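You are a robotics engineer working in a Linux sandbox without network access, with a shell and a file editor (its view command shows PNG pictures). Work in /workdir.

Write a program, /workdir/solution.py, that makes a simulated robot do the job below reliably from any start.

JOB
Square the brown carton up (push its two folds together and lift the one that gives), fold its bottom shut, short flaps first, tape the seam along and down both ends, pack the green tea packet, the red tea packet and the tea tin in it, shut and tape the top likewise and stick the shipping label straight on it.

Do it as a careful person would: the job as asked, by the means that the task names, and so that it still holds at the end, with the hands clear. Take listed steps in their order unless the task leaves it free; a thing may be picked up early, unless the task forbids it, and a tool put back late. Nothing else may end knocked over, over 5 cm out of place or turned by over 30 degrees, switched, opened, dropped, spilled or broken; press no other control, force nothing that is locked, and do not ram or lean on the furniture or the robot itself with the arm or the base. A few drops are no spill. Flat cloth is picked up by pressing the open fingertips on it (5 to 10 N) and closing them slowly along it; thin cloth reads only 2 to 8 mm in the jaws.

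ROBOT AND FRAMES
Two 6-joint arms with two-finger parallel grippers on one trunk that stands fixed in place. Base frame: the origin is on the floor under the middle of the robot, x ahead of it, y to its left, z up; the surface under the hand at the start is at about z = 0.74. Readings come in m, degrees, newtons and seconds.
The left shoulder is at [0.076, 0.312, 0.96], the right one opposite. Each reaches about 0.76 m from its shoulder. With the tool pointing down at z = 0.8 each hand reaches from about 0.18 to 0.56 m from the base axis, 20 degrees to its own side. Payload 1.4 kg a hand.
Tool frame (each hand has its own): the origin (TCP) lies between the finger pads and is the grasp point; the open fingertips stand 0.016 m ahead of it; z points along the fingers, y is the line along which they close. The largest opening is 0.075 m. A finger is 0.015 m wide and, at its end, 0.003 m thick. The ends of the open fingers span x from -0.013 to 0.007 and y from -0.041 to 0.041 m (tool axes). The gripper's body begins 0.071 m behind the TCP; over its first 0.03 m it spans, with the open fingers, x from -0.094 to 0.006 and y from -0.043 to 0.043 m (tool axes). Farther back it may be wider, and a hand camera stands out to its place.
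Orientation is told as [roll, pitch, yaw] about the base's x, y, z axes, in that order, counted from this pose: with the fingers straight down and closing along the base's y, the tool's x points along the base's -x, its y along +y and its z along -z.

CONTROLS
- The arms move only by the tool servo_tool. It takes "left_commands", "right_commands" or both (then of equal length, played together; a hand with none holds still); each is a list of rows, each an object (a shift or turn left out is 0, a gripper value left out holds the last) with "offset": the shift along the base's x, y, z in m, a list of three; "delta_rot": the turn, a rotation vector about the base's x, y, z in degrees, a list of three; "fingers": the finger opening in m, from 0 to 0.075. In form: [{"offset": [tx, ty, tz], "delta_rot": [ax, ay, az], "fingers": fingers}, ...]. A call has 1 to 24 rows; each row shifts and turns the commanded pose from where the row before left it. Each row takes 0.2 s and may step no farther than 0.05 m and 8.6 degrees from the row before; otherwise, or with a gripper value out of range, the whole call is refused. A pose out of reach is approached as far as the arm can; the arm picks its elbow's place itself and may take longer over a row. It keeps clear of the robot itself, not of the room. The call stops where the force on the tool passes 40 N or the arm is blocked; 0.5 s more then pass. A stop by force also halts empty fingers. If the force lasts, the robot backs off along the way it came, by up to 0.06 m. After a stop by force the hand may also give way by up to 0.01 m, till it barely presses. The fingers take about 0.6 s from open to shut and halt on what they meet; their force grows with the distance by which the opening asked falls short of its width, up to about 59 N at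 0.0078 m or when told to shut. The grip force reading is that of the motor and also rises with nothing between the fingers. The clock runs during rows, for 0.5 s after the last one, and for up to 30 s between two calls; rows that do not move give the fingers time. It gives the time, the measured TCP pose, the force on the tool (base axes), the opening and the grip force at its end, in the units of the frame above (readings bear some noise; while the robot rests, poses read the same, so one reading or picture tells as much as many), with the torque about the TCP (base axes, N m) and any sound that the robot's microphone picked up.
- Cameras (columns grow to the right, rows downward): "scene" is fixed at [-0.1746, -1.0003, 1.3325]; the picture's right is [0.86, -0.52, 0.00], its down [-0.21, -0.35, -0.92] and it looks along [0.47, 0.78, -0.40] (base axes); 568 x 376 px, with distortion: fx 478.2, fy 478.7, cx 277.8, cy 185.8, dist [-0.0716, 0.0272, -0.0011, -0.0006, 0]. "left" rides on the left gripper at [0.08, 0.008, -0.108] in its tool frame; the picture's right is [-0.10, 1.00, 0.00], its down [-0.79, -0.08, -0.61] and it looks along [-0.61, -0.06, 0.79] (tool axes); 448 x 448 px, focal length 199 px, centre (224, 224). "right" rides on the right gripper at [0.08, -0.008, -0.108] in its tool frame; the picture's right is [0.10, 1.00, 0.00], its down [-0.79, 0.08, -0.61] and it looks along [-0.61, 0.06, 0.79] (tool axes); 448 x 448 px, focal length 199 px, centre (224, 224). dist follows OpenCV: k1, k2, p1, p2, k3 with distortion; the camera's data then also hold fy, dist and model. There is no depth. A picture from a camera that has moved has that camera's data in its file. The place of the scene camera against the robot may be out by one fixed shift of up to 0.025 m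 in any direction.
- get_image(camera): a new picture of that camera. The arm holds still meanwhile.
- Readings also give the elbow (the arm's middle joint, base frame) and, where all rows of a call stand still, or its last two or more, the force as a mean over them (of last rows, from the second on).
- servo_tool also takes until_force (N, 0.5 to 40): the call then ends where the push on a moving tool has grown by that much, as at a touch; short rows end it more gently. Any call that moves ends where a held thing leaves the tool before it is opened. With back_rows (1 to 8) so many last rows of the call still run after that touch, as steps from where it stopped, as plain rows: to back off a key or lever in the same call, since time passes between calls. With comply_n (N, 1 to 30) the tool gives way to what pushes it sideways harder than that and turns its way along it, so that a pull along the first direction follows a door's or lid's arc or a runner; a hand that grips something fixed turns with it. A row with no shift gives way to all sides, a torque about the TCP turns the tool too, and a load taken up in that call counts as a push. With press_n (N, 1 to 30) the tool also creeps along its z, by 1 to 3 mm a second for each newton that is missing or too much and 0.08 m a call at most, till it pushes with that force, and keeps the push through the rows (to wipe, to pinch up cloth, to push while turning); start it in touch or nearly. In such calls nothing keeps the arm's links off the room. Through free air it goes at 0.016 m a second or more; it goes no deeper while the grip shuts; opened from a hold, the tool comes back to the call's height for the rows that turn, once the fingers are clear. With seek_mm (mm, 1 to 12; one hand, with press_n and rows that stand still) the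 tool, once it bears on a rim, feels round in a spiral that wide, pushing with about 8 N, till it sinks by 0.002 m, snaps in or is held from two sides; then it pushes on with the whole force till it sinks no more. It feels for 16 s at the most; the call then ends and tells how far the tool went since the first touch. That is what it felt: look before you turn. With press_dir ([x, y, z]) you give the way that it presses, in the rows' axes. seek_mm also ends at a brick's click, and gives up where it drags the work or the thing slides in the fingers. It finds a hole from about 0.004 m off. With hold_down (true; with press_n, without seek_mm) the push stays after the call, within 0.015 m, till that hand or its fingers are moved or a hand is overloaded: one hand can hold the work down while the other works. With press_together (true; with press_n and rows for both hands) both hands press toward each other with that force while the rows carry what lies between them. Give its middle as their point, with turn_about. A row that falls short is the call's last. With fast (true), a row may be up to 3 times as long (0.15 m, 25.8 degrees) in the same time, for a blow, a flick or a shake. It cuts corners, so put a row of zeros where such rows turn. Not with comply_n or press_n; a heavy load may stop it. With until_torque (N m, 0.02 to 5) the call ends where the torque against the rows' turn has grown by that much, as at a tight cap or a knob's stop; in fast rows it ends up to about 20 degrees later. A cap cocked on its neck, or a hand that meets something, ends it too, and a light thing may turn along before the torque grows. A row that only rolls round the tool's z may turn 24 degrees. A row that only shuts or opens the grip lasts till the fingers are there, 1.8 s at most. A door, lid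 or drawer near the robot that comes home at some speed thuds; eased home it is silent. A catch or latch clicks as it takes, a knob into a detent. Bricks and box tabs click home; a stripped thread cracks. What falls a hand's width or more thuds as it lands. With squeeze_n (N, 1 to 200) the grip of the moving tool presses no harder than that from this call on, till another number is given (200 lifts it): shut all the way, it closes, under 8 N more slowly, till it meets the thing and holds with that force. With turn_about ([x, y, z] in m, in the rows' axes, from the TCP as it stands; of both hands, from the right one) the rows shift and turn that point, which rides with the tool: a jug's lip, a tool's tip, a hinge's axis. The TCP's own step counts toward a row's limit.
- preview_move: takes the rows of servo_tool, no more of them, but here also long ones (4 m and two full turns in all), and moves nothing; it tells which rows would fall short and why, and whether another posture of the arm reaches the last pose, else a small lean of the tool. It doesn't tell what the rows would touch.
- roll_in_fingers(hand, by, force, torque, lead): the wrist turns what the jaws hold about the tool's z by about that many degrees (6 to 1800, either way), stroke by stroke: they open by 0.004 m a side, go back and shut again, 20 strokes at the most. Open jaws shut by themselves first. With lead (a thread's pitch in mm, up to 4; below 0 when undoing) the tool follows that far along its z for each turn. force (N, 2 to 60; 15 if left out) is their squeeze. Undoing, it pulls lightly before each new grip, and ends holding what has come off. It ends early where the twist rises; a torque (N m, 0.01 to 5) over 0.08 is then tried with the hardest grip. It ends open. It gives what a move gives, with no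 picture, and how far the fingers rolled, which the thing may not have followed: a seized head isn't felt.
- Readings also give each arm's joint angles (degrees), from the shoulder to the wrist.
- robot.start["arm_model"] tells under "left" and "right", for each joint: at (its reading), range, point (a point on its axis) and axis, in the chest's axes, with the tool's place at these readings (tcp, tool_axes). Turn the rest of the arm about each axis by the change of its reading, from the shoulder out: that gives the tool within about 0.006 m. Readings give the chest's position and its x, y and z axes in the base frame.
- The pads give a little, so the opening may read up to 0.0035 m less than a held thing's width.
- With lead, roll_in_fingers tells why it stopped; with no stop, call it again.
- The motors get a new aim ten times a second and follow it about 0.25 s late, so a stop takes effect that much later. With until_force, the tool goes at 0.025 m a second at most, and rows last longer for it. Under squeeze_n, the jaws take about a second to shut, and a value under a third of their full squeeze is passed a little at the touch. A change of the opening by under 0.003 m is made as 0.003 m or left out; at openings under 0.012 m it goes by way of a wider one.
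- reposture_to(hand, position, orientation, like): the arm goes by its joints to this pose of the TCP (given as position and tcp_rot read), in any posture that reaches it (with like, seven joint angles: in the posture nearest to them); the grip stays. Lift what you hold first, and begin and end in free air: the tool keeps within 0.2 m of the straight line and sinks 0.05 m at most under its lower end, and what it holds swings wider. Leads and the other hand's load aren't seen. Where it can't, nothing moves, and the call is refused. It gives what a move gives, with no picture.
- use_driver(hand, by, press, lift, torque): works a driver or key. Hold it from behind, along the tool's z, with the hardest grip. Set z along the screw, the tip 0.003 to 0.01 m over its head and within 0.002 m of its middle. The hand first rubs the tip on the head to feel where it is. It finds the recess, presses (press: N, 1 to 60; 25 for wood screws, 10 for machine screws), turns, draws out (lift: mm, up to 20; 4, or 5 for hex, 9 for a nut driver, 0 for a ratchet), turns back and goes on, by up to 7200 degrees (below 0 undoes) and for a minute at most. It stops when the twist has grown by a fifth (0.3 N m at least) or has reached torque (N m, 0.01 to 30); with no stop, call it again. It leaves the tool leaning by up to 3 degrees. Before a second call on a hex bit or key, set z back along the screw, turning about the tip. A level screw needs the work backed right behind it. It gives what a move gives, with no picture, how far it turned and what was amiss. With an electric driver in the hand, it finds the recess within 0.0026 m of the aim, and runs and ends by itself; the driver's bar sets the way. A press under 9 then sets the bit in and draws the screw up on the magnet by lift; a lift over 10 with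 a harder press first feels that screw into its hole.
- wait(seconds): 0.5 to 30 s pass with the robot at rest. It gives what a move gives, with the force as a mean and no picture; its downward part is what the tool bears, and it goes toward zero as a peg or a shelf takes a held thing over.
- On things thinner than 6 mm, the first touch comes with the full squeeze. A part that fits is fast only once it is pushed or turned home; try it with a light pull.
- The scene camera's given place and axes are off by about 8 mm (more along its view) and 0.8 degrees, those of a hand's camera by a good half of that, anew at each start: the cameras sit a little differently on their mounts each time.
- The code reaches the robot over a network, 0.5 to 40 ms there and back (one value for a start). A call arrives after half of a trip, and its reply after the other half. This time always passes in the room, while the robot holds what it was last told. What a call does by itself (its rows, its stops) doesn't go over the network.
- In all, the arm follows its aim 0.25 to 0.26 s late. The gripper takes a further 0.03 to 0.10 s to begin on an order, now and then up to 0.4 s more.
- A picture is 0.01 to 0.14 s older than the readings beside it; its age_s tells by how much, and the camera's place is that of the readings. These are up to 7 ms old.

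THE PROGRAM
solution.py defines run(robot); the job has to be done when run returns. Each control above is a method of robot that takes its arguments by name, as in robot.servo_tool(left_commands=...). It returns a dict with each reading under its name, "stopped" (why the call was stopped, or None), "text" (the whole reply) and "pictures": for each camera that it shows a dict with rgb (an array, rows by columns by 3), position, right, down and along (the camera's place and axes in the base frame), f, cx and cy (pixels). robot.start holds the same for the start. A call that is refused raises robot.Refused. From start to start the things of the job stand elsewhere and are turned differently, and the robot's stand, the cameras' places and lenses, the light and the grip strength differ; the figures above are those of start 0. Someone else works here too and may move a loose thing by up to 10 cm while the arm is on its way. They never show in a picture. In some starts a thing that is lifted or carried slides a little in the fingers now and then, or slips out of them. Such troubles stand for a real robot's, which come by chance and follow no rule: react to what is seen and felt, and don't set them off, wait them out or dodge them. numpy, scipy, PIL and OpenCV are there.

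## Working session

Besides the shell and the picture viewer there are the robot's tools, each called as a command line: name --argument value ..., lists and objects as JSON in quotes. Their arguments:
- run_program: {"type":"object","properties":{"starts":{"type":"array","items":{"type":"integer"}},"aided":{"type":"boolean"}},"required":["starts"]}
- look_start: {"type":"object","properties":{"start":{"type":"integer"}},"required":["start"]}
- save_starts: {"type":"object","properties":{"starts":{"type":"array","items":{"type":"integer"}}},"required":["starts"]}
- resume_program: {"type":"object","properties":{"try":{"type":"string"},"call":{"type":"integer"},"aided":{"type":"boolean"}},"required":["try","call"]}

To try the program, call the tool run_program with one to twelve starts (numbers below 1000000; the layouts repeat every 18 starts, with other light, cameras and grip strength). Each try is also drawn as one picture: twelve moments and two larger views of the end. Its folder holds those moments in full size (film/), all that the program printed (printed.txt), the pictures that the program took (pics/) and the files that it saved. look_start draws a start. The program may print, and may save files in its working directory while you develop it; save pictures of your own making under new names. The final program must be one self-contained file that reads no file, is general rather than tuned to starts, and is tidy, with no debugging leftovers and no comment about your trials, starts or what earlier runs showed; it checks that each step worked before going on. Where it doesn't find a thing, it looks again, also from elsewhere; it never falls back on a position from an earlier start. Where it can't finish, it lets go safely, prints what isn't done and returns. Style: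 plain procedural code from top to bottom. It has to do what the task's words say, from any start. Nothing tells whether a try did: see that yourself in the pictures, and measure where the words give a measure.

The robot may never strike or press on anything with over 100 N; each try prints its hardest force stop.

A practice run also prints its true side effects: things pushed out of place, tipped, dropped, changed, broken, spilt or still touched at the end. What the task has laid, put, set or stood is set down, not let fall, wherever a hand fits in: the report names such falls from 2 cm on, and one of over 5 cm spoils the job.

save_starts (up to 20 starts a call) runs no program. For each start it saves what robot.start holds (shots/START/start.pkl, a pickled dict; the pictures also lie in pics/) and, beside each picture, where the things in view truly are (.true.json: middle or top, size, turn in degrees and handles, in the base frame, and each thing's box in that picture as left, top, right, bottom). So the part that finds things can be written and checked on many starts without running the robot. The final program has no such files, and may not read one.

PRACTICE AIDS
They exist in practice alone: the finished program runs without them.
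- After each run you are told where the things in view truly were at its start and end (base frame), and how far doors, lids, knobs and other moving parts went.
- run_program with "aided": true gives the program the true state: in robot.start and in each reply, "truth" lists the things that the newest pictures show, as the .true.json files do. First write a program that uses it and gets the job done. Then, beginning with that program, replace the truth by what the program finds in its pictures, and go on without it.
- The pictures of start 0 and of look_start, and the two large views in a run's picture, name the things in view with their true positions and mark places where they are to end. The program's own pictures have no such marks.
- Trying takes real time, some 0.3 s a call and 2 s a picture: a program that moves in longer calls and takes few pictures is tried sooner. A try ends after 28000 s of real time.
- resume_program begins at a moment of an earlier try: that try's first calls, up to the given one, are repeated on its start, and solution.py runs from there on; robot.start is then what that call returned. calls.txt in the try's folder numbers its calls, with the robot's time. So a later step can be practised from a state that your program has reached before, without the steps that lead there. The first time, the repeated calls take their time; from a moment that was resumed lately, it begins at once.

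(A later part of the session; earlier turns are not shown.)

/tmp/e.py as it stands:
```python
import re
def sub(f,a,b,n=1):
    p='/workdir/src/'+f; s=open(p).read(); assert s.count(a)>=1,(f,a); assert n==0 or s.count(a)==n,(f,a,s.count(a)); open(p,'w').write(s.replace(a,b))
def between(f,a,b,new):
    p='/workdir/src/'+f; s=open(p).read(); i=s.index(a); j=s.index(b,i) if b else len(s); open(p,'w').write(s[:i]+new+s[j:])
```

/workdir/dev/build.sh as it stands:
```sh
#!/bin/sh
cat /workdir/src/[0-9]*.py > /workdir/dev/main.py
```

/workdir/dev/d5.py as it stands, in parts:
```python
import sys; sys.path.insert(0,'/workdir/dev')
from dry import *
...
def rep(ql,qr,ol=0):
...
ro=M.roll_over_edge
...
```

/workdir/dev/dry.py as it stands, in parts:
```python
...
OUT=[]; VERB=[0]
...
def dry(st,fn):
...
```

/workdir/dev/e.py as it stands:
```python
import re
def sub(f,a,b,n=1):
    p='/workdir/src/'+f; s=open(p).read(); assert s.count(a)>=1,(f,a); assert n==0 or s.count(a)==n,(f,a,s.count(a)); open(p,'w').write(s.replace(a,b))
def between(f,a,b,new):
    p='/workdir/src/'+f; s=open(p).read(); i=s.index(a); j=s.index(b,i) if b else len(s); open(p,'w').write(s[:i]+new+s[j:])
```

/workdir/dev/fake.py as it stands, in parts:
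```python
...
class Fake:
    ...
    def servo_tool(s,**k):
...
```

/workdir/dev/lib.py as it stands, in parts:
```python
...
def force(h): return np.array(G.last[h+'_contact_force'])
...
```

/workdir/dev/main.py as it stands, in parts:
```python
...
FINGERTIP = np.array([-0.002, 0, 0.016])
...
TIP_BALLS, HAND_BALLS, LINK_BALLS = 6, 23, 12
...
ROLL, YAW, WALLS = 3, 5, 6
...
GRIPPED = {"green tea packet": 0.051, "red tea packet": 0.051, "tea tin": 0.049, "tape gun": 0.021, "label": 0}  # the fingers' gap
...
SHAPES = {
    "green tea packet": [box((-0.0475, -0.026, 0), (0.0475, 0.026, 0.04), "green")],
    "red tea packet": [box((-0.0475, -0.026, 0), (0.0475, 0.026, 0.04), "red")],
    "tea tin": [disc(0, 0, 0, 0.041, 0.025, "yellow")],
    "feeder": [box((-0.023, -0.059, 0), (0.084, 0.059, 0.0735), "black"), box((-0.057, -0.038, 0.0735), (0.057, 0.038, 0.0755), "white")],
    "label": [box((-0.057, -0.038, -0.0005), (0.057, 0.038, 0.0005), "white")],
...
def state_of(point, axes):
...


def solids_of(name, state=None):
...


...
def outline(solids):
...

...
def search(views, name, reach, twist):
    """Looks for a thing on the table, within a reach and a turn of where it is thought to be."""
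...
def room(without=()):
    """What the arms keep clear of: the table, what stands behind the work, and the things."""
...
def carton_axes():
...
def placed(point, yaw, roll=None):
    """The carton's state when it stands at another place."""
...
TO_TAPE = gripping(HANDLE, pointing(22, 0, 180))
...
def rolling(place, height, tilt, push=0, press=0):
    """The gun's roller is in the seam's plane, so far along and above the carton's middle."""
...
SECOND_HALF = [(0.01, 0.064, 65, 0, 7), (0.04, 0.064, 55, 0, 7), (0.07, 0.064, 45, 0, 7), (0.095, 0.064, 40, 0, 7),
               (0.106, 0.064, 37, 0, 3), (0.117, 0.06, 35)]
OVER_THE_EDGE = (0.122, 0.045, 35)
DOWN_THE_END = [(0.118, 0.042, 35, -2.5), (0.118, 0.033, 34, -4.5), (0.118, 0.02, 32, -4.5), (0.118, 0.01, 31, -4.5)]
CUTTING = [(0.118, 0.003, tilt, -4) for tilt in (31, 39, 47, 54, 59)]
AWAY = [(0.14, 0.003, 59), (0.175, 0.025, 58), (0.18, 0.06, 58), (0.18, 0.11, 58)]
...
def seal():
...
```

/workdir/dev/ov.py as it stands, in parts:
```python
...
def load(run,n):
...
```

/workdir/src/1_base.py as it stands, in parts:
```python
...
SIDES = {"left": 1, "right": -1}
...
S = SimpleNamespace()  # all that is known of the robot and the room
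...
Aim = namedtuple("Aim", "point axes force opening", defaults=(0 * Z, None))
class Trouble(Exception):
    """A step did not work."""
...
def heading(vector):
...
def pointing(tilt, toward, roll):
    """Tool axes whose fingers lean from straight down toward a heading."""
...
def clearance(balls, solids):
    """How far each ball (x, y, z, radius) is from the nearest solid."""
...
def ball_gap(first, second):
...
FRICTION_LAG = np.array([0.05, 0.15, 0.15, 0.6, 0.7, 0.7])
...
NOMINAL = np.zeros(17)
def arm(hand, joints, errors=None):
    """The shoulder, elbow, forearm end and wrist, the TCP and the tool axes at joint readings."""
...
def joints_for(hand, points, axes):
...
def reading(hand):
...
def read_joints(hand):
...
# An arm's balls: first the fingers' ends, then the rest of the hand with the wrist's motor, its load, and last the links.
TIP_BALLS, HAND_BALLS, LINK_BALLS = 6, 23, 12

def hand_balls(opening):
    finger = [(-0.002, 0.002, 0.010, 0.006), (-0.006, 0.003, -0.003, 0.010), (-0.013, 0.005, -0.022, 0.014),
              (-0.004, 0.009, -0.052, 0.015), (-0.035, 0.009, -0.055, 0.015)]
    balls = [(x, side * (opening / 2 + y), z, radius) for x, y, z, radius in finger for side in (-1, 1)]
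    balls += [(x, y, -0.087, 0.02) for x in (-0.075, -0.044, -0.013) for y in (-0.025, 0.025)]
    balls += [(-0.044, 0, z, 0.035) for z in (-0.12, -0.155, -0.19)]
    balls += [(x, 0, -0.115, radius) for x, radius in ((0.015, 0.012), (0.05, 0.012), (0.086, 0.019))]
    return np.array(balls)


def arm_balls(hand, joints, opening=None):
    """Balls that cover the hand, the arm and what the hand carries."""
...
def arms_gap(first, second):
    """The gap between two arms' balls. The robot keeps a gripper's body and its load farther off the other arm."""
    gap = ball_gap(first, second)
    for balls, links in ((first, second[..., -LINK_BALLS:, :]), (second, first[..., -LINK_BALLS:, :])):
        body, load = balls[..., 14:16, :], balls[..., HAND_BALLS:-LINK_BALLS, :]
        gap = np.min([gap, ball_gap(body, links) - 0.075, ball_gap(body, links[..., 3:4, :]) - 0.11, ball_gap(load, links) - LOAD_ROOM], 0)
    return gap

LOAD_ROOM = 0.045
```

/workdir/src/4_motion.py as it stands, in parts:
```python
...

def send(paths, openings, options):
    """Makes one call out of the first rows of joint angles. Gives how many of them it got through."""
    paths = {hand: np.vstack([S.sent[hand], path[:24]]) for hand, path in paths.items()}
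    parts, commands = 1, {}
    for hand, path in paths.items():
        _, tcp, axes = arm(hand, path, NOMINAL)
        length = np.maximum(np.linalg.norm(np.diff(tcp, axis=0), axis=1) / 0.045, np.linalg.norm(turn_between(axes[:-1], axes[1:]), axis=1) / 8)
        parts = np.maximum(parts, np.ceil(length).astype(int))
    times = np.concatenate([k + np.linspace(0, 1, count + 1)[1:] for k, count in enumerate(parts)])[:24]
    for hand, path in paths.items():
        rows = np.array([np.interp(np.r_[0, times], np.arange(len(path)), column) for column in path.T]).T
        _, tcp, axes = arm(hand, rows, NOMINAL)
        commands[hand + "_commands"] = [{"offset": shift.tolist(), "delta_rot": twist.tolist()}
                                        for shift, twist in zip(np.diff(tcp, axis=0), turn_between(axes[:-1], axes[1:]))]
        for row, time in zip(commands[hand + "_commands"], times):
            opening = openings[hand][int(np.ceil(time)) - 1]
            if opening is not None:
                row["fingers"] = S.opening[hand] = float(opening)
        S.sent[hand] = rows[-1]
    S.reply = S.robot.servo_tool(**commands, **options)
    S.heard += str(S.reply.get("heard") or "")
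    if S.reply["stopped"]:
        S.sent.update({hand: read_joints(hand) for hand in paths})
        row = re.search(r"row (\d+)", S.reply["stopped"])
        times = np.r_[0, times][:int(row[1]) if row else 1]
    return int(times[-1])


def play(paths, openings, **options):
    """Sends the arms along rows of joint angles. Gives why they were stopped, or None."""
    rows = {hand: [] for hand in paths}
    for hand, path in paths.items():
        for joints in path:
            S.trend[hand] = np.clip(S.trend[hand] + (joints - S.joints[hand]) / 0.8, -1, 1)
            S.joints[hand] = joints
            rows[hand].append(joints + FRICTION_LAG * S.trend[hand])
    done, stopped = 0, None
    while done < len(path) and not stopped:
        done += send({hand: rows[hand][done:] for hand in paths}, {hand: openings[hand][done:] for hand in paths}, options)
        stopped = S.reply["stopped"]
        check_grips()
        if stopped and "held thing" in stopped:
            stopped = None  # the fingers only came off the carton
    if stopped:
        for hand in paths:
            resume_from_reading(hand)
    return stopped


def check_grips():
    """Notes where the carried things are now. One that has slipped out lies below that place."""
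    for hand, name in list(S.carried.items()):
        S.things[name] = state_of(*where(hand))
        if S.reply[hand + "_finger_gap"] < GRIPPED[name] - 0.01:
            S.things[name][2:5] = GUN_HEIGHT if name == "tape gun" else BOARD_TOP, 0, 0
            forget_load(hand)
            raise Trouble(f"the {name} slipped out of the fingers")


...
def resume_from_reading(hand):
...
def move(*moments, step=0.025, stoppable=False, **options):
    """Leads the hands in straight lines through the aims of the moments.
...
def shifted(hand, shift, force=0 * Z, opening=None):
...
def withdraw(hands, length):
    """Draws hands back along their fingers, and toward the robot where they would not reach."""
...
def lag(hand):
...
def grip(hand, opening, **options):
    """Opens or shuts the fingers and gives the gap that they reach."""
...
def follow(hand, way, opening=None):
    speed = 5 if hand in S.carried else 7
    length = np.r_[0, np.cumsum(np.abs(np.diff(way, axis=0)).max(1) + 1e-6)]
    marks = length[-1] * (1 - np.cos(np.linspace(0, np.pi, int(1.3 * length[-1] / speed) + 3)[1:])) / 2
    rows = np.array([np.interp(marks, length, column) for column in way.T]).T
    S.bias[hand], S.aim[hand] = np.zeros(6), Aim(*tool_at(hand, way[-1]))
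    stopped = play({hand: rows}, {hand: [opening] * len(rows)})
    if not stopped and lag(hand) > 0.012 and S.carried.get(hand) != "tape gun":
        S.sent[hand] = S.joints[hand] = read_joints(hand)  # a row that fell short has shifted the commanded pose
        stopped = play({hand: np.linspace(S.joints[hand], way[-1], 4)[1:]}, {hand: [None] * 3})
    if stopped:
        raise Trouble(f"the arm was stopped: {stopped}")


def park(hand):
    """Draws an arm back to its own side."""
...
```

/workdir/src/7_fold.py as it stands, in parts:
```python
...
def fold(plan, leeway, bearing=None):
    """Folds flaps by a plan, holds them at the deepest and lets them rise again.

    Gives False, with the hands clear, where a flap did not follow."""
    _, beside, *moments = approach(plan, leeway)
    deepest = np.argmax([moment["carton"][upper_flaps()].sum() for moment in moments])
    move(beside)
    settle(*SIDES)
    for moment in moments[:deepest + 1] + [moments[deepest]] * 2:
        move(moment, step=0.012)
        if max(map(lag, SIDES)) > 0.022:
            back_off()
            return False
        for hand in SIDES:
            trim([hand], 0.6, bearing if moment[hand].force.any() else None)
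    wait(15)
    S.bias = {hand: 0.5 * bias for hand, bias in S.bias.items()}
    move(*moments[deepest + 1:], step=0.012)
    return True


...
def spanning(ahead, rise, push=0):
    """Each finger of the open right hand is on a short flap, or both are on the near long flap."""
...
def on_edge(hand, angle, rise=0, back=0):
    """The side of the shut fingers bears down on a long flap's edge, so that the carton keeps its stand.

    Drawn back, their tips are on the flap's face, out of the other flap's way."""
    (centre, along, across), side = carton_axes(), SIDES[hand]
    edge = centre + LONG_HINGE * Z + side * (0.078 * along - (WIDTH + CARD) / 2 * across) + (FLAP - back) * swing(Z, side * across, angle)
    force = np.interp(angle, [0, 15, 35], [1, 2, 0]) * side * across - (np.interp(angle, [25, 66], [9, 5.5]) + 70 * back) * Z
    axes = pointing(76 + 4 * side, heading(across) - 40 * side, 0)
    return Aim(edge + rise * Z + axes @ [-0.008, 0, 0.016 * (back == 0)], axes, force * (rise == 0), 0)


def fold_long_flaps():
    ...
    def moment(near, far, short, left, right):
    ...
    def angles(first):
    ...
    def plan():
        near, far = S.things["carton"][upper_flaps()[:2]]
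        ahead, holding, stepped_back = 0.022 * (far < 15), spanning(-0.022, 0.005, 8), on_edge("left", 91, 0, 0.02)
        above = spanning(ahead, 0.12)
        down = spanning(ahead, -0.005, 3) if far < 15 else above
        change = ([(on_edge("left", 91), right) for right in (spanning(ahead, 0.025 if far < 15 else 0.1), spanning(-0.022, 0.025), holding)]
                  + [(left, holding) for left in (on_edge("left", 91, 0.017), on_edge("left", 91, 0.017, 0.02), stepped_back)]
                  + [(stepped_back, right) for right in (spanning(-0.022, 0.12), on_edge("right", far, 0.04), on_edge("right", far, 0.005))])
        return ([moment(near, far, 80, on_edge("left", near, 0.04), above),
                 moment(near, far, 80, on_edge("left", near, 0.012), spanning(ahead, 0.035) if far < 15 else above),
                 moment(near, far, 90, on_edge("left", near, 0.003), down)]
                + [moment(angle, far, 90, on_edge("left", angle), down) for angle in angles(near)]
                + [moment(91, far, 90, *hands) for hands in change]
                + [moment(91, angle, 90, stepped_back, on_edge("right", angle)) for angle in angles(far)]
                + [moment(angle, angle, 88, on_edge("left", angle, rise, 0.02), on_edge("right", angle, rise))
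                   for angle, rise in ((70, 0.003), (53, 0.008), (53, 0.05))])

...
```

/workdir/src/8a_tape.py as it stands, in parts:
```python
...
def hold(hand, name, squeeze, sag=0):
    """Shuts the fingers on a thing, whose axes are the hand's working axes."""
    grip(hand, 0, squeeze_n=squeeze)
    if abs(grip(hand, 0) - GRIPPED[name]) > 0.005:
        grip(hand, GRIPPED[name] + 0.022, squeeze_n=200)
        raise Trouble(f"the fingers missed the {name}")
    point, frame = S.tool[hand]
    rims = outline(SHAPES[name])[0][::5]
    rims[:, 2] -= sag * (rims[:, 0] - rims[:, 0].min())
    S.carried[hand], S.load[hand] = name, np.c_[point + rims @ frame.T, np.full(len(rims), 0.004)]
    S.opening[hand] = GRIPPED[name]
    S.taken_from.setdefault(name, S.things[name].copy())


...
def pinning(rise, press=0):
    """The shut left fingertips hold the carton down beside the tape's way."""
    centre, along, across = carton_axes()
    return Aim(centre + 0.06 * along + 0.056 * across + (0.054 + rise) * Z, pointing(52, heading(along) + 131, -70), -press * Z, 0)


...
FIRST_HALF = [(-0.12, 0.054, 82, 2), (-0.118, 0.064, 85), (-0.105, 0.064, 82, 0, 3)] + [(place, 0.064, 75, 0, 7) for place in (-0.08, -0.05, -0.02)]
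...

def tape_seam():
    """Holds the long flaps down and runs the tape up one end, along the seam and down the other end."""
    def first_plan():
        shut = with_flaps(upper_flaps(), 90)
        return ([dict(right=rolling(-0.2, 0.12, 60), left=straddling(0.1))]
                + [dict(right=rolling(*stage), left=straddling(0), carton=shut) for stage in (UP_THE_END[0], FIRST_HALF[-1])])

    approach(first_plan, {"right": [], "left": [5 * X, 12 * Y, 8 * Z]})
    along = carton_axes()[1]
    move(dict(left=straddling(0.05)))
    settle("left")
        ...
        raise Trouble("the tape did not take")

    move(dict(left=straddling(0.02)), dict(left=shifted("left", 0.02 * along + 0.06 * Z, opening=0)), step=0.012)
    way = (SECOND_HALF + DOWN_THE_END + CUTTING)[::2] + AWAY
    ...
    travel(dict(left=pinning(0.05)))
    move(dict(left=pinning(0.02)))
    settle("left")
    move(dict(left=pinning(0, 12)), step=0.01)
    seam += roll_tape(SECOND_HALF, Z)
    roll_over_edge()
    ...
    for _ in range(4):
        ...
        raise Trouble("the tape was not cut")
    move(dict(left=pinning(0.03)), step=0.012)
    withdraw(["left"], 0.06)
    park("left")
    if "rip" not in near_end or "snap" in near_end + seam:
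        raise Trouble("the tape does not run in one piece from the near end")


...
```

```bash
cd /workdir; python - <<'E'
import sys; sys.path.insert(0,'/workdir/dev')
from e import *
sub('1_base.py','''ball_gap(load, links) - LOAD_ROOM], 0)
    return gap

LOAD_ROOM = 0.045
''','''ball_gap(load, links) - 0.045], 0)
    return gap

''')
sub('1_base.py','TIP_BALLS, HAND_BALLS, LINK_BALLS = 6, 23, 12','TIP_BALLS, HAND_BALLS, LINK_BALLS = 6, 24, 12')
sub('1_base.py','''    balls += [(x, 0, -0.115, radius) for x, radius in ((0.015, 0.012), (0.05, 0.012), (0.086, 0.019))]
''','''    balls += [(0.015, 0, -0.115, 0.012), (0.05, 0, -0.115, 0.012), (0.086, -0.009, -0.115, 0.019), (0.086, 0.009, -0.115, 0.019)]
''')
sub('4_motion.py','''    for hand, path in paths.items():
        rows = np.array([np.interp(np.r_[0, times], np.arange(len(path)), column) for column in path.T]).T
        _, tcp, axes = arm(hand, rows, NOMINAL)
''','''    rows = {hand: between(path, np.r_[0, times]) for hand, path in paths.items()}
    for hand in paths:
        _, tcp, axes = arm(hand, rows[hand], NOMINAL)
''')
between('4_motion.py','        S.sent[hand] = rows[-1]\n','def check_grips','''    S.reply = S.robot.servo_tool(**commands, **options)
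    S.heard += str(S.reply.get("heard") or "")
    if S.reply["stopped"]:
        S.sent.update({hand: read_joints(hand) for hand in paths})
        row = re.search(r"row (\\d+)", S.reply["stopped"])
        return int(np.r_[0, times][int(row[1]) - 1 if row else 0]), S.reply["stopped"]
    short = re.findall(r"(left|right) hand out of reach.*?row (\\d+).*?short by ([\\d.]+) m", S.reply["text"])
    last = int(short[0][1]) if short else len(times)  # a row that falls short ends the call
    S.sent.update({hand: rows[hand][last] for hand in paths})
    for hand, _, miss in short:
        length = np.linalg.norm(commands[hand + "_commands"][last - 1]["offset"]) + 1e-6
        S.sent[hand] = between(rows[hand], [last - min(float(miss) / length, 1)])[0]
    return int(times[last - 1]), "a row fell short" if short else None


def play(paths, openings, **options):
    """Sends the arms along rows of joint angles. Gives why they were stopped, or None."""
    rows = {hand: [] for hand in paths}
    for hand, path in paths.items():
        for joints in path:
            S.trend[hand] = np.clip(S.trend[hand] + (joints - S.joints[hand]) / 0.8, -1, 1)
            S.joints[hand] = joints
            rows[hand].append(joints + FRICTION_LAG * S.trend[hand])
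    done, hitches = 0, 0
    while done < len(path):
        count, stopped = send({hand: rows[hand][done:] for hand in paths}, {hand: openings[hand][done:] for hand in paths}, options)
        done, hitches = done + count, hitches + bool(stopped)
        check_grips()
        if stopped and (hitches > 4 or not re.search("held thing|fell short", stopped)):  # "held thing": fingers came off the carton
            for hand in paths:
                resume_from_reading(hand)
            return stopped
    return None


''')
sub('4_motion.py','''def send(paths, openings, options):
    """Makes one call out of the first rows of joint angles. Gives how many of them it got through."""''','''def between(rows, times):
    return np.array([np.interp(times, np.arange(len(rows)), column) for column in rows.T]).T


def send(paths, openings, options):
    """Makes one call out of the first rows of joint angles. Gives how many of them it got through, and what ended it early."""''')
sub('4_motion.py','''    rows = np.array([np.interp(marks, length, column) for column in way.T]).T
''','''    rows = between(way, np.interp(marks, length, np.arange(len(way))))
''')
sub('4_motion.py','< GRIPPED[name] - 0.01:','< S.opening[hand] - 0.01:')
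sub('8a_tape.py','''    if abs(grip(hand, 0) - GRIPPED[name]) > 0.005:
''','''    gap = grip(hand, 0)
    if not -0.005 - 0.012 * ("packet" in name) < gap - GRIPPED[name] < 0.005:  # a packet may lie on its side
''')
sub('8a_tape.py','    S.opening[hand] = GRIPPED[name]\n','    S.opening[hand] = gap\n')
sub('8a_tape.py','move(dict(left=pinning(0, 12)), step=0.01)','move(dict(left=pinning(0.003)), dict(left=pinning(0.002, 12 if S.things["carton"][ROLL] == 180 else 8)), step=0.01)')
sub('8a_tape.py','''    move(dict(left=pinning(0.03)), step=0.012)
    withdraw(["left"], 0.06)
    park("left")
    if "rip" not in near_end or "snap" in near_end + seam:
        raise Trouble("the tape does not run in one piece from the near end")
''','''    S.taped = "rip" in near_end and "snap" not in near_end + seam
    move(dict(left=shifted("left", 0 * Z)), step=0.012)
    withdraw(["left"], 0.06)
    park("left")
    if not S.taped:
        raise Trouble("the tape does not run in one piece from the near end")
''')
sub('8a_tape.py','''        tape_seam()
        S.taped = True
''','''        tape_seam()
''')
sub('7_fold.py','''    return Aim(edge + rise * Z + axes @ [-0.008, 0, 0.016 * (back == 0)], axes, force * (rise == 0), 0)''','''    beyond = np.interp(angle, [20, 60], [0.021 - 0.005 * side, 0.016]) * (back == 0)
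    return Aim(edge + rise * Z + axes @ [-0.008, 0, beyond], axes, force * (rise == 0), 0)''')
sub('7_fold.py','''0.022 * (far < 15), spanning(-0.022, 0.005, 8), on_edge''','''0.022 * (far < 15), spanning(-0.022, 0.008, 8), on_edge''')
sub('7_fold.py','''        change = ([(on_edge("left", 91), right) for right in (spanning(ahead, 0.025 if far < 15 else 0.1), spanning(-0.022, 0.025), holding)]
''','''        crossing = (spanning(ahead, 0.025 if far < 15 else 0.1), spanning(-0.022, 0.025), spanning(-0.022, 0.009), holding)
        change = ([(on_edge("left", 91), right) for right in crossing]
''')
sub('7_fold.py','''        if max(map(lag, SIDES)) > 0.022:''','''        if any(lag(hand) > (0.022 if moment[hand].force.any() else 0.035) for hand in SIDES):''')
E
sh dev/build.sh; cat dev/d5.py; cat dev/all.sh dev/f.sh; sed -n 1,200p dev/d2.py | head -70
```

```text
import sys; sys.path.insert(0,'/workdir/dev')
from dry import *
import glob,os
from ov import load
D=load('076_start83',372)
def rep(ql,qr,ol=0):
    a,b=arm_balls('left',ql,ol),arm_balls('right',qr,0.021)
    n=HAND_BALLS; idx=lambda x:list(range(n))+list(range(len(x)-11,len(x)))
    a2,b2=a[idx(a)],b[idx(b)]
    d=np.linalg.norm(a2[:,None,:3]-b2[None,:,:3],axis=2)-a2[:,None,3]-b2[None,:,3]
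    o=np.dstack(np.unravel_index(np.argsort(d.ravel())[:4],d.shape))[0]
    return 'gap %.0f load %.0f body %.0f elb %.0f'%(1000*arms_gap(a,b),1000*ball_gap(b[n:-12],a[-12:]),1000*ball_gap(b[14:16],a[-12:])-75,1000*ball_gap(b[14:16],a[-9:-8])-110)+' L%s R%s'%(ql.round(),qr.round())
v=D['views'][0]; print(rep(v.arms['left'][0],v.arms['right'][0]))
ro=M.roll_over_edge
def ro2():
    OUT.append(rep(read_joints('left'),read_joints('right'))); ro()
M.roll_over_edge=ro2
for run in sorted(glob.glob('/workdir/runs/076*'))[1::2]:
  for A in (6,13):
    fs=glob.glob(f'{run}/state_*_{A}.pkl')
    if not fs: continue
    D=pickle.load(open(fs[0],'rb'))['S']
    def f():
        for k,v in D.items():
            if k not in('sent','joints','bias','trend','aim','opening','push'): setattr(S,k,v)
        for h in SIDES: resume_from_reading(h)
        seal()
    dry(int(run.split('start')[1])%18,f)
#!/bin/sh
sh /workdir/dev/build.sh; (python $1 0 1 2 3 4 5 6 7 16 > /tmp/o1 2>&1 &  python $1 8 9 10 11 12 13 14 15 17 > /tmp/o2 2>&1; wait); cat /tmp/o1 /tmp/o2 | cut -c1-${2:-260}
sed 's/#[0-9]* \(#\)/\1/g; s/#[0-9]* \(#\)/\1/g;s/#[0-9]* \(#\)/\1/g; s/#[0-9]* \(#\)/\1/g; s/ [0-9]*s sim [0-9]*s//; s/ #[0-9]*$//'
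import sys; sys.path.insert(0,'/workdir/dev')
from dry import *
import os
A,B=map(int,os.environ.get('K','1,99').split(','))
def f():
    if A>2: S.things['carton'][WALLS]=90; S.things['carton']=placed(S.spot if A<8 else S.packing_spot,90 if A<8 else 100,90 if A==3 else 180 if A<8 else 360)
    if A>4: S.things['carton'][BOTTOM[2:]]=88
    if A>5: S.things['carton'][BOTTOM[:2]]=53 if A==6 else 90
    if A==7: S.things['carton'][YAW]=122
    if A>10:
        for n in ITEMS: S.things[n][:2]=S.spot[:2]
    if A>11: S.things['carton'][TOP[2:]]=88
    if A>12: S.things['carton'][TOP[:2]]=53 if A==13 else 90
    if A>13: S.things["carton"][YAW]=122; S.things["carton"][:2]=S.taping_spot[:2]
    if os.environ.get('RETRY'): S.things['carton'][BOTTOM[:2]]=53,35
    S.things['carton']=resting('carton',S.things['carton'])
    for k,(n,s) in enumerate(STEPS):
        if A<=k<=B: OUT.append('#%d'%k); s()
for st in map(int,sys.argv[1:]): dry(st,f)
```

```bash
cd /workdir; python - <<'E'
import sys; sys.path.insert(0,'/workdir/dev')
from e import *
sub('8a_tape.py','pinning(0.002, 12 if','pinning(0.002, 13 if')
sub('8a_tape.py','shifted("left", 0 * Z)','shifted("left", 0.008 * Z)')
s=open('dev/d5.py').read()
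s=s.replace("OUT.append(rep(read_joints('left'),read_joints('right'))); ro()","t=reading('left')[1]; OUT.append('tilt %.0f y.Z %.2f '%(np.degrees(np.arccos(-t[2,2])),t[2,1])+rep(read_joints('left'),read_joints('right'))); ro()")
open('dev/d5.py','w').write(s)
E
sh dev/build.sh; time python dev/d5.py 2>&1 | cut -c1-220
```

```text
gap -13 load 32 body 41 elb 7 L[-36.  55.  52.  31.  44. -22.] R[ 71. -10. 124.  -3.  37. -30.]
4 spot [ 480. -299.] 10s sim 170s carry:c21{11r:sp5(j4)} take:c10{4r:tape g-6(b6)} grip:r[sp19 room-3 arm140] tape_seam:c4{} tilt 78 y.Z -0.96 gap 25 load 70 body 59 elb 50 L[-37.  73.  40.  -2.  37. -62.] R[ 58. -17. 13
9 spot [ 425. -227.] 7s sim 147s roll_tape:r[sp28 room77 arm0] tilt 66 y.Z -0.89 gap -1 load 44 body 53 elb 18 L[-33.  54.  63.  20.  33. -36.] R[ 76.  -9. 128.  -1.  29. -37.]
9 spot [ 425. -227.] 6s sim 136s roll_tape:r[sp28 room77 arm0] tilt 64 y.Z -0.88 gap -0 load 45 body 50 elb 15 L[-34.  68.  50.  29.  32. -27.] R[ 76.  -2. 139. -19.  29. -36.] roll_over_edge:r[sp27 room74 arm0]
11 spot [ 425. -148.] 8s sim 148s tilt 67 y.Z -0.86 gap -0 load 45 body 53 elb 18 L[-35.  53.  62.  16.  36. -33.] R[ 74.  -9. 127.  -5.  32. -34.]
13 spot [ 381. -193.] 5s sim 146s tilt 61 y.Z -0.83 gap 4 load 49 body 54 elb 19 L[-36.  54.  56.  39.  35. -18.] R[ 84. -10. 126.   8.  23. -28.]
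15 spot [ 420. -142.] 8s sim 146s tilt 63 y.Z -0.81 gap 1 load 46 body 53 elb 18 L[-36.  54.  58.  24.  39. -26.] R[ 76.  -9. 128.  -4.  31. -35.]
15 spot [ 420. -142.] 6s sim 133s roll_tape:r[sp30 room72 arm1] tilt 61 y.Z -0.82 gap -0 load 45 body 53 elb 18 L[-36.  67.  49.  29.  36. -20.] R[ 76.  -2. 139. -23.  31. -35.] roll_over_edge:r[sp29 room70 arm1]
17 spot [ 418. -117.] 8s sim 145s tilt 65 y.Z -0.84 gap 2 load 47 body 52 elb 17 L[-34.  52.  64.  21.  36. -27.] R[ 78.  -7. 124.  -1.  27. -35.]
17 spot [ 418. -117.] 7s sim 131s tilt 64 y.Z -0.86 gap 3 load 48 body 56 elb 21 L[-34.  64.  58.  22.  33. -24.] R[ 78.  -0. 136. -20.  27. -35.]
real	1m5.852s
user	1m4.163s
sys	0m1.721s
```

```bash
cd /workdir; mkdir -p /tmp/old; cp dev/dry.py dev/ov.py dev/spy.py /tmp/old/; cp dev/main_076.py /tmp/old/main.py; sed -i "s#sys.path.insert(0,'/workdir/dev')#sys.path.insert(0,'/tmp/old')#" /tmp/old/*.py; cat > /tmp/old/t.py <<'E'
import sys; sys.path.insert(0,'/tmp/old')
from dry import *
import glob,os
ro=M.roll_over_edge
def ro2():
    t=reading('left')[1]; OUT.append('tilt %.0f y.Z %.2f x.Z %.2f'%(np.degrees(np.arccos(-t[2,2])),t[2,1],t[2,0])); ro()
M.roll_over_edge=ro2
for n in (81,82,84,87,89):
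  run=f'/workdir/runs/076_start{n}'
  for A in (6,13):
    fs=glob.glob(f'{run}/state_*_{A}.pkl')
    D=pickle.load(open(fs[0],'rb'))['S']
    def f():
        for k,v in D.items():
            if k not in('sent','joints','bias','trend','aim','opening','push'): setattr(S,k,v)
        for h in SIDES: resume_from_reading(h)
        seal()
    dry(n%18,f)
E
python /tmp/old/t.py 2>&1 | cut -c1-150; python -c "
import sys; sys.path.insert(0,'/tmp/old'); import main; print(main.__file__)"
```

```text
Traceback (most recent call last):
  File "/tmp/old/t.py", line 2, in <module>
    from dry import *
  File "/tmp/old/dry.py", line 3, in <module>
    from fake import *
ModuleNotFoundError: No module named 'fake'
/tmp/old/main.py
```

```bash
cd /workdir; cp dev/fake.py /tmp/old/; sed -i "s#sys.path.insert(0,'/workdir/dev')#sys.path.insert(0,'/tmp/old')#" /tmp/old/*.py; python /tmp/old/t.py 2>&1 | sed 's/.*sim [0-9]*s//' | cut -c1-150
```

```text
 tilt 57 y.Z -0.79 x.Z -0.27
 tilt 57 y.Z -0.80 x.Z -0.27
 tilt 57 y.Z -0.77 x.Z -0.32
 tilt 58 y.Z -0.79 x.Z -0.29
 tilt 59 y.Z -0.78 x.Z -0.34
 tilt 60 y.Z -0.80 x.Z -0.34
 tilt 58 y.Z -0.72 x.Z -0.44
 tilt 60 y.Z -0.78 x.Z -0.38
 tilt 58 y.Z -0.75 x.Z -0.39
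 tilt 61 y.Z -0.80 x.Z -0.34
```

```bash
cd /workdir; cat > dev/d6.py <<'E'
import sys; sys.path.insert(0,'/workdir/dev')
from dry import *
import glob,os,itertools
for n,A in ((83,6),(81,6),(81,13),(85,6),(76,6)):
    D=pickle.load(open(glob.glob(f'/workdir/runs/076_start{n}/state_*_{A+1 if n not in (83,76) else A}.pkl')[0],'rb'))['S']
    vars(S).update(D); S.things['carton']=placed(S.taping_spot,122); S.tool=dict(left=(FINGERTIP,EYE),right=TO_TAPE)
    point,frame=TO_TAPE; rims=outline(SHAPES['tape gun'])[0][::5]; S.load=dict(left=np.zeros((0,4)),right=np.c_[point+rims@frame.T,np.full(len(rims),0.004)]); S.opening=dict(left=0,right=0.021); S.carried={}
    way=(SECOND_HALF+DOWN_THE_END+CUTTING)[::2]+AWAY+[OVER_THE_EDGE]
    B=np.array([arm_balls('right',joints_for('right',*rolling(*s)[:2])[0]) for s in way])
    sol=room(['carton','tape gun']); car=solids_of('carton')
    out=[]
    for roll in (-130,-110,-90,-70,-55,-40,-20,0):
        best=[]
        for tilt,tw in itertools.product(range(36,80,4),range(100,165,6)):
            a=pinning(0); ax=pointing(tilt,heading(carton_axes()[1])+tw,roll); j,sp=joints_for('left',a.point,ax); b=arm_balls('left',j)
            if sp<5: continue
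            g=arms_gap(b[None],B).min(); c=clearance(b[TIP_BALLS:],sol+car).min()
            best.append((min(g,c-0.006),tilt,tw,g,c))
        ok=[x for x in best if x[0]>0]
        x=min(ok,key=lambda x:x[1]) if ok else max(best) if best else None
        out.append(f'{roll}:'+('t%d w%d g%.0f c%.0f'%(x[1],x[2],x[3]*1000,x[4]*1000) if x else '-'))
    print(n,A,' | '.join(out))
E
python dev/d6.py
```

```text
83 6 -130:t56 w136 g2 c23 | -110:t56 w142 g3 c21 | -90:t56 w142 g1 c22 | -70:t60 w142 g1 c22 | -55:t64 w136 g0 c23 | -40:t64 w136 g0 c24 | -20:t72 w130 g4 c21 | 0:t72 w130 g1 c19
81 6 -130:t56 w136 g2 c23 | -110:t56 w142 g3 c22 | -90:t60 w142 g3 c20 | -70:t64 w142 g3 c19 | -55:t68 w136 g3 c21 | -40:t68 w136 g2 c23 | -20:t72 w130 g2 c21 | 0:t76 w124 g2 c20
81 13 -130:t52 w136 g3 c26 | -110:t56 w136 g0 c24 | -90:t60 w136 g1 c23 | -70:t60 w136 g1 c24 | -55:t64 w136 g1 c13 | -40:t76 w148 g1 c3 | -20:t60 w136 g-10 c-3 | 0:t76 w124 g7 c3
85 6 -130:t48 w136 g3 c29 | -110:t48 w136 g1 c29 | -90:t52 w136 g1 c28 | -70:t52 w142 g2 c27 | -55:t56 w136 g4 c28 | -40:t56 w136 g0 c30 | -20:t60 w130 g2 c29 | 0:t64 w124 g5 c26
76 6 -130:t64 w148 g1 c16 | -110:t72 w148 g1 c11 | -90:t72 w148 g3 c11 | -70:t72 w148 g0 c12 | -55:t76 w148 g-0 c12 | -40:t76 w142 g0 c16 | -20:t76 w142 g-3 c16 | 0:t76 w136 g-3 c15
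```

```bash
cd /workdir; python - <<'E'
import sys; sys.path.insert(0,'/workdir/dev')
from e import *
sub('8a_tape.py','pointing(52, heading(along) + 131, -70)','pointing(55, heading(along) + 136, -125)')
s=open('dev/d5.py').read()
s=s.replace("""OUT.append('tilt %.0f y.Z %.2f '%(np.degrees(np.arccos(-t[2,2])),t[2,1])+rep(""","""a=arm_balls('left',read_joints('left')); hg=min((round(1000*ball_gap(a[:HAND_BALLS],arm_balls('right',joints_for('right',*rolling(*s)[:2])[0]))),k) for k,s in enumerate(FIRST_HALF[-1:]+SECOND_HALF+DOWN_THE_END+CUTTING+AWAY)); OUT.append('tilt %.0f y.Z %.2f x.Z %.2f hand %s '%(np.degrees(np.arccos(-t[2,2])),t[2,1],t[2,0],hg)+rep(""")
open('dev/d5.py','w').write(s)
E
sh dev/build.sh; time python dev/d5.py 2>&1 | sed 's/spot.*sim [0-9]*s//' | cut -c1-220
```

```text
gap -13 load 32 body 41 elb 7 L[-36.  55.  52.  31.  44. -22.] R[ 71. -10. 124.  -3.  37. -30.]
4  carry:c21{11r:sp5(j4)} take:c10{4r:tape g-6(b6)} grip:r[sp19 room-3 arm140] tilt 71 y.Z -0.76 x.Z 0.57 hand (13, 16) gap 18 load 70 body 60 elb 50 L[ -37.   73.   40.    9.   38. -101.] R[ 58. -17. 135.  -8.  46. -44.
9  tilt 60 y.Z -0.67 x.Z 0.55 hand (13, 11) gap 0 load 45 body 52 elb 17 L[-33.  57.  60.  30.  36. -78.] R[ 76.  -9. 128.  -1.  29. -37.]
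9  tilt 56 y.Z -0.62 x.Z 0.55 hand (14, 10) gap 2 load 47 body 52 elb 17 L[-33.  67.  52.  35.  38. -73.] R[ 76.  -2. 139. -19.  29. -36.]
11  tilt 62 y.Z -0.76 x.Z 0.44 hand (13, 11) gap 2 load 47 body 54 elb 19 L[-34.  55.  62.  22.  38. -78.] R[ 74.  -9. 127.  -5.  32. -34.]
13  tilt 57 y.Z -0.65 x.Z 0.53 hand (14, 10) gap 14 load 59 body 64 elb 29 L[-35.  50.  67.  33.  38. -74.] R[ 84. -10. 126.   8.  23. -28.]
15  tilt 58 y.Z -0.74 x.Z 0.42 hand (13, 11) gap 3 load 48 body 52 elb 17 L[-35.  58.  54.  35.  40. -71.] R[ 76.  -9. 128.  -4.  31. -35.]
15  tilt 56 y.Z -0.72 x.Z 0.42 hand (14, 10) gap 7 load 52 body 60 elb 25 L[-35.  65.  56.  28.  40. -69.] R[ 76.  -2. 139. -23.  31. -35.]
17  tilt 58 y.Z -0.72 x.Z 0.45 hand (13, 11) gap 2 load 47 body 49 elb 14 L[-33.  56.  57.  35.  38. -70.] R[ 78.  -7. 124.  -1.  27. -35.]
17  tilt 56 y.Z -0.70 x.Z 0.45 hand (14, 10) gap 5 load 50 body 58 elb 23 L[-33.  63.  59.  29.  39. -68.] R[ 78.  -0. 136. -20.  27. -35.]
real	0m49.391s
user	0m47.918s
sys	0m1.470s
```

```bash
cd /workdir; cat > dev/d7.py <<'E'
import sys; sys.path.insert(0,'/workdir/dev')
from dry import *
import glob
n,A=83,6
D=pickle.load(open(glob.glob(f'/workdir/runs/076_start{n}/state_*_{A}.pkl')[0],'rb'))['S']
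vars(S).update(D); S.things['carton']=placed(S.taping_spot,122); S.tool=dict(left=(FINGERTIP,EYE),right=TO_TAPE)
point,frame=TO_TAPE; rims=outline(SHAPES['tape gun'])[0][::5]; S.load=dict(left=np.zeros((0,4)),right=np.c_[point+rims@frame.T,np.full(len(rims),0.004)]); S.opening=dict(left=0,right=0.021); S.carried={}
way=FIRST_HALF[-1:]+SECOND_HALF+DOWN_THE_END+CUTTING+AWAY
c,al,ac=carton_axes()
for tilt,tw,roll in ((58,135,-68),(60,136,-125),(60,130,-125),(58,136,-110)):
    j,sp=joints_for('left',pinning(0).point,pointing(tilt,heading(al)+tw,roll)); a=arm_balls('left',j)
    res={}
    for k,s in enumerate(way):
        st=state_of(*rolling(*s)[:2]); g=clearance(a[:HAND_BALLS],solids_of('tape gun',st))
        for i in np.argsort(g)[:3]:
            if g[i]<res.get(i,(1,))[0]: res[i]=(g[i],k)
    print(tilt,tw,roll,sorted((round(v[0]*1000),int(i),v[1]) for i,v in res.items())[:5],'cam across',((a[21:23,:3]-c)@ac*1000).round(),'gun z.across',(rolling(*way[5]).axes[:,2]@ac).round())
E
python dev/d7.py
```

```text
58 135 -68 [(28, 0, 3), (31, 1, 3), (34, 2, 3), (43, 21, 12), (46, 3, 15)] cam across [84. 95.] gun z.across -1.0
60 136 -125 [(23, 22, 13), (26, 21, 13), (29, 1, 3), (30, 0, 3), (40, 2, 2)] cam across [67. 64.] gun z.across -1.0
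60 130 -125 [(30, 0, 3), (30, 1, 3), (36, 22, 16), (37, 3, 3), (37, 21, 16)] cam across [78. 77.] gun z.across -1.0
58 136 -110 [(21, 21, 13), (23, 22, 13), (29, 0, 3), (30, 1, 3), (39, 2, 2)] cam across [62. 64.] gun z.across -1.0
```

```bash
cd /workdir; sed -i 's/pointing(55, heading(along) + 136, -125)/pointing(58, heading(along) + 131, -125)/' src/8a_tape.py; time (K=1,16 sh dev/all.sh dev/d2.py 420 | sh dev/f.sh)
```

```text
Still running in the background as job /tmp/bash_jobs.1000/c81f81cad945 (pid 19448).
```

```bash
cd /workdir; sed -n 60,200p src/6_square.py; sed -n 2,26p runs/076_start88/notes.txt | cut -c1-190
```

```text
def squeezing(walls, push, drop):
    """The shut right fingertips reach below the right fold and push it toward the left one."""
    (moment, fold, force), along = stopping(walls, push), carton_axes()[1]
    lean, drop = walls / 3, drop + 0.0001 * walls
    tip = fold - drop * Z + (drop * np.tan(np.radians(lean - 8)) - 0.003 - CARD * walls / 90) * along
    return dict(moment, right=Aim(tip, leaning(along, lean, 8, -15), force, 0))


def cradling(walls, push, slide=0, lift=0):
    """The right fold lies in the open right jaws: one finger is beside it, the other on the upper wall."""
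    (moment, fold, force), along = stopping(walls, push, slide, lift), carton_axes()[1]
    axes = leaning(along, 18, 10, -8)
    drop = 0.07 * axes[2, 1] - CARD
    tip = fold - drop * Z + (drop * np.tan(np.radians(min(18, 90 - walls))) - CARD) * along
    return dict(moment, right=Aim(tip + 0.035 * axes[:, 1], axes, force, 0.07))


def beside_folds(moment):
    """The moments in which the hands come down beside the two folds."""
    left, right, along = moment["left"], moment["right"], carton_axes()[1]
    return [dict(left=Aim(left.point + 0.005 * along + rise * Z, left.axes, down * Z, 0),
                 right=right._replace(point=right.point - 0.012 * along - rise * right.axes[:, 2] + 0.004 * Z * (right.opening > 0)))
            for rise, down in ((0.07, 0), (0.014, 0), (0, -6))]


def come_down(plan, leeway):
    """Sets the hands beside the folds. The carton will slide up to the left one, so it is noted there."""
    _, near, down, *_ = approach(plan, leeway)
    move(near)
    settle(*SIDES)
    move(down, step=0.005)
    trim(["right"])
    along = carton_axes()[1]
    S.things["carton"][:3] += along * (0.005 + (where("left")[0] - down["left"].point) @ along)
    return plan()[3:]


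def break_open():
    """Pushes the two folds together and lifts the right one, so that the carton stays a little open."""
    walls = S.things["carton"][WALLS] if S.things["carton"][WALLS] > 5 else 2
    drop = min(WIDTH * np.sin(np.radians(walls)) + 0.001, 0.015)
    stages = [(2 + push / 7, push) for push in (4, 10, 16, 21, 26, 27)] if walls == 2 else [(walls, 4), (walls, 10)]
    stages += [(angle, push_at(angle)) for angle in (10, 15, 22, 30, 45, 60, 72, 82) if angle > walls]
    for moment in come_down(lambda: beside_folds(squeezing(walls, 0, drop)) + [squeezing(*stage, drop) for stage in stages],
                            {"left": [6 * X, 12 * Y, 15 * Z], "right": [20 * Y, 30 * Z]}):
        move(moment, step=0.01, stoppable=True)
        reached, along = moment["carton"][WALLS], carton_axes()[1]
        if abs((where("right")[0] - moment["right"].point) @ along) > 0.035:
            break
        trim(["right"], 0.7, along if reached < 25 else swing(-along, Z, reached))
    move(*[dict(right=squeezing(angle, 0, 0.02)["right"], carton=lying(angle)) for angle in (70, 55, 40, 25, 15) if angle < reached],
         dict(right=squeezing(min(reached, 15), -3, drop)["right"], carton=lying(min(reached, 15))), step=0.015)
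    move(dict(left=shifted("left", 0.008 * Y + 0.004 * Z), right=shifted("right", -0.025 * Y)))
    withdraw(SIDES, 0.07)


def crease():
    """Raises the walls beyond square and holds them there, so that they spring back to square."""
    def raise_walls(moments, lifted=False):
        for moment in moments:
            move(moment, step=0.012)
            trim(["right"], 0.7, swing(-along, Z, moment["carton"][WALLS]))
            if lifted:
                trim(["left"], 0.8, along)

    def bearing_down(angle, press):
        moment = cradling(angle, 0)
        return dict(right=moment["right"]._replace(force=along - press * Z), carton=moment["carton"])

    walls = S.things["carton"][WALLS]
    angles = [angle for angle in (22, 30, 45, 60, 72, 82) if angle > walls]
    leeway = {"left": ANY_WAY, "right": [20 * Y]}
    rising = come_down(lambda: beside_folds(cradling(walls, 0)) + [cradling(walls, 3)] + [cradling(angle, push_at(angle)) for angle in angles], leeway)
    along = carton_axes()[1]
    raise_walls(rising)

    # The left hand has to lean out of the wall's way, so the carton slides off the tea's board first.
    # Where the arm is too short for much of that, the hand pushes higher up, over the tea.
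    reach = np.linalg.norm([S.aim["left"].point[0], S.left_end] - FEET["left"][:2])
    gap, lift = (np.interp(reach, [0.54, 0.59], ends) for ends in ([0.11, 0.065], [0.012, 0.025]))
    slide = min(S.left_end - gap - S.aim["left"].point[1], 0)
    sliding = [cradling(82, 6, share * slide, lift) for share in (0, 0, 0.3, 0.6)]
    beyond = [cradling(angle, 6, share * slide, lift) for angle, share in ((84, 0.8), (87, 1), (93, 1), (99, 1))]
    for moments in (sliding, beyond):
        turn_hands(moments, leeway)
        raise_walls(moments, True)

    move(bearing_down(101, 18))
    move(dict(left=shifted("left", 0.01 * along + 0.003 * Z)))
    withdraw(["left"], 0.05)
    park("left")
    peak = np.clip(walls + (93 - walls) / SET, 102, 135)
    move(*[bearing_down(angle, press) for angle, press in zip(np.linspace(101, peak, 4)[1:], (15, 13, 13))], step=0.008)
    wait(50)
    S.bias["right"] *= 0.5
    move(*[bearing_down(angle, 3) for angle in np.linspace(peak, 92, 5)[1:]], step=0.008)
    move(dict(right=shifted("right", 0.025 * Z - 0.015 * along), carton=lying(90)))
    park("right")
    wait(8)


def look_at_walls():
    look("carton", [lying(angle) for angle in range(2, 125, 8)])


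def open_a_little():
    look_at_walls()
    goal = np.array([min(S.spot[0], max(0.42, S.near + 0.045)), S.right_end + 0.023 + (LENGTH + WIDTH) / 2, 0])
    for _ in range(3):
        miss = np.abs(S.things["carton"][[0, 1, YAW]] - [*goal[:2], 90])
        if S.things["carton"][WALLS] > 12 or np.all(miss < [0.025, 0.008, 4]):
            break
        drag_flat(goal)
        look("carton")
    if S.things["carton"][WALLS] < 15:
        break_open()
        look_at_walls()
    if S.things["carton"][WALLS] < 15:
        raise Trouble("the carton stays flat")


def square_up():
    if S.attempt:
        wait(10)
        open_a_little()
    if S.things["carton"][WALLS] < 82:
        crease()
        look_at_walls()
    if not 82 <= S.things["carton"][WALLS] < 105:
        raise Trouble("the carton is not square")


[45 109s] === step 1 push the carton's folds together
[48 110s]   look carton 0.6 sr 0.55 (387 -203 746) r90 p0 y93.4 w2.2 [0 0 0 0|0 0 0 0] TRUE (399 -201 746) r90 p0 y93.4 w2.0 [0 0 nan nan|nan 0 nan nan] cpu1
[54 120s]   look carton 0.5 slr 0.42 (387 -203 746) r90 p0 y93.5 w2.0 [0 0 0 0|0 0 0 0] TRUE (399 -201 746) r90 p0 y93.5 w2.0 [0 0 0 nan|0 0 0 nan] cpu1
[65 129s]   look carton 0.5 slr 0.39 (410 -194 746) r90 p0 y87.8 w1.9 [0 0 0 0|0 0 0 0] TRUE (422 -192 746) r90 p0 y87.7 w2.0 [0 0 0 nan|0 0 0 nan] cpu1
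[71 134s]   look carton 0.5 slr 0.45 (411 -195 746) r90 p0 y87.1 w2.1 [0 0 0 0|0 0 0 0] TRUE (422 -192 746) r90 p0 y87.7 w2.0 [0 0 0 0|0 nan 0 nan] cpu1
[97 162s]   look carton 0.5 slr 0.46 (417 -173 776) r90 p0 y88.4 w25.7 [0 0 0 0|0 0 0 0] TRUE (426 -171 776) r90 p-0 y88.2 w25.5 [0 nan 0 0|nan nan 0 nan] cpu3
[98 165s] === step 2 square the carton up
[104 169s]   look carton 0.5 slr 0.39 (416 -172 776) r90 p0 y87.9 w25.7 [0 0 0 0|0 0 0 0] TRUE (426 -171 776) r90 p-0 y88.2 w25.5 [nan 0 0 0|0 0 0 -0] cpu1
[137 269s]   look carton 0.7 sr 0.31 (496 -158 814) r90 p0 y87.5 w70.6 [0 0 0 0|0 0 0 0] TRUE (427 -182 818) r90 p0 y85.3 w93.0 [nan 0 -0 0|nan 0 nan 0] cpu2
[137 269s] PRINT Could not square the carton up: the carton is not square.
[142 283s]   look carton 0.7 slr 0.30 (496 -158 814) r90 p0 y87.4 w70.5 [0 0 0 0|0 0 0 0] TRUE (427 -182 818) r90 p-0 y85.4 w93.0 [nan 0 nan 0|nan 0 nan 0] cpu3
[148 296s]   look carton inf slr 0.29 (492 -191 818) r90 p0 y87.0 w91.7 [0 0 0 0|0 0 0 0] TRUE (427 -182 818) r90 p0 y85.5 w93.0 [nan 0 nan 0|1 0 -0 0] cpu2
[151 300s]   look carton 0.6 slrr 0.34 (491 -190 818) r90 p0 y85.9 w91.9 [0 0 0 0|0 0 0 0] TRUE (427 -182 818) r90 p0 y85.4 w93.0 [0 0 nan nan|1 0 -0 0] cpu2
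[157 308s]   look carton 0.7 slr 0.38 (491 -191 818) r90 p0 y86.2 w92.1 [0 0 0 0|0 0 0 0] TRUE (427 -184 819) r90 p-0 y85.5 w92.0 [0 0 nan 0|nan 0 -0 0] cpu2
[187 401s]   look carton 0.7 sr 0.35 (475 -144 818) r90 p0 y104.2 w90.8 [0 0 0 0|0 0 0 0] TRUE (413 -157 818) r90 p0 y103.7 w93.0 [nan 0 nan -0|nan -0 nan -1] cpu3
[188 405s] === step 3 turn its bottom up
[192 406s]   look carton 0.7 slr 0.34 (475 -144 818) r90 p0 y104.5 w90.9 [0 0 0 0|0 0 0 0] TRUE (413 -157 818) r90 p0 y103.7 w93.0 [nan 0 nan -0|nan -0 nan -1] cpu2
[198 417s]   look carton inf slr 0.28 (474 -145 818) r90 p0 y100.7 w91.7 [0 0 0 0|0 0 0 0] TRUE (413 -157 818) r90 p0 y103.7 w93.0 [nan 0 -0 -0|nan -0 1 -1] cpu2
[201 422s]   look carton inf slrr 0.29 (476 -143 818) r90 p0 y102.6 w91.8 [0 0 0 0|0 0 0 0] TRUE (413 -157 818) r90 p0 y103.7 w93.0 [1 0 -0 -0|nan -0 1 -1] cpu2
[204 429s]   look carton inf slrrl 0.29 (475 -143 818) r90 p0 y101.9 w92.4 [0 0 0 0|0 0 0 0] TRUE (413 -157 818) r90 p0 y103.7 w93.0 [1 0 -0 -0|nan -0 1 -1] cpu3
[204 429s] PRINT Could not turn its bottom up: the carton was not found.
[208 433s]   look carton 0.5 slr 0.43 (401 -160 818) r90 p0 y103.7 w92.5 [0 0 0 0|0 0 0 0] TRUE (413 -157 818) r90 p0 y103.7 w93.0 [1 0 -0 -0|nan -0 1 -1] cpu1
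[214 443s]   look carton 0.5 slr 0.53 (401 -161 818) r90 p0 y103.7 w92.3 [0 0 0 0|0 0 0 0] TRUE (413 -157 818) r90 p0 y103.7 w93.0 [1 0 -0 -0|nan -0 1 -1] cpu1
[232 468s]   look carton 0.5 slr 0.49 (417 -99 865) r180 p0 y91.9 w86.7 [0 0 0 0|0 0 0 0] TRUE (427 -97 866) r180 p-0 y91.4 w87.0 [1 0 -0 -0|nan nan 1 -1] cpu2
[236 471s]   look carton 0.5 slr 0.48 (417 -99 865) r180 p0 y91.9 w86.9 [0 0 0 0|0 0 0 0] TRUE (427 -97 866) r180 p-0 y91.4 w87.0 [1 0 -0 -0|nan nan 1 -1] cpu1
```

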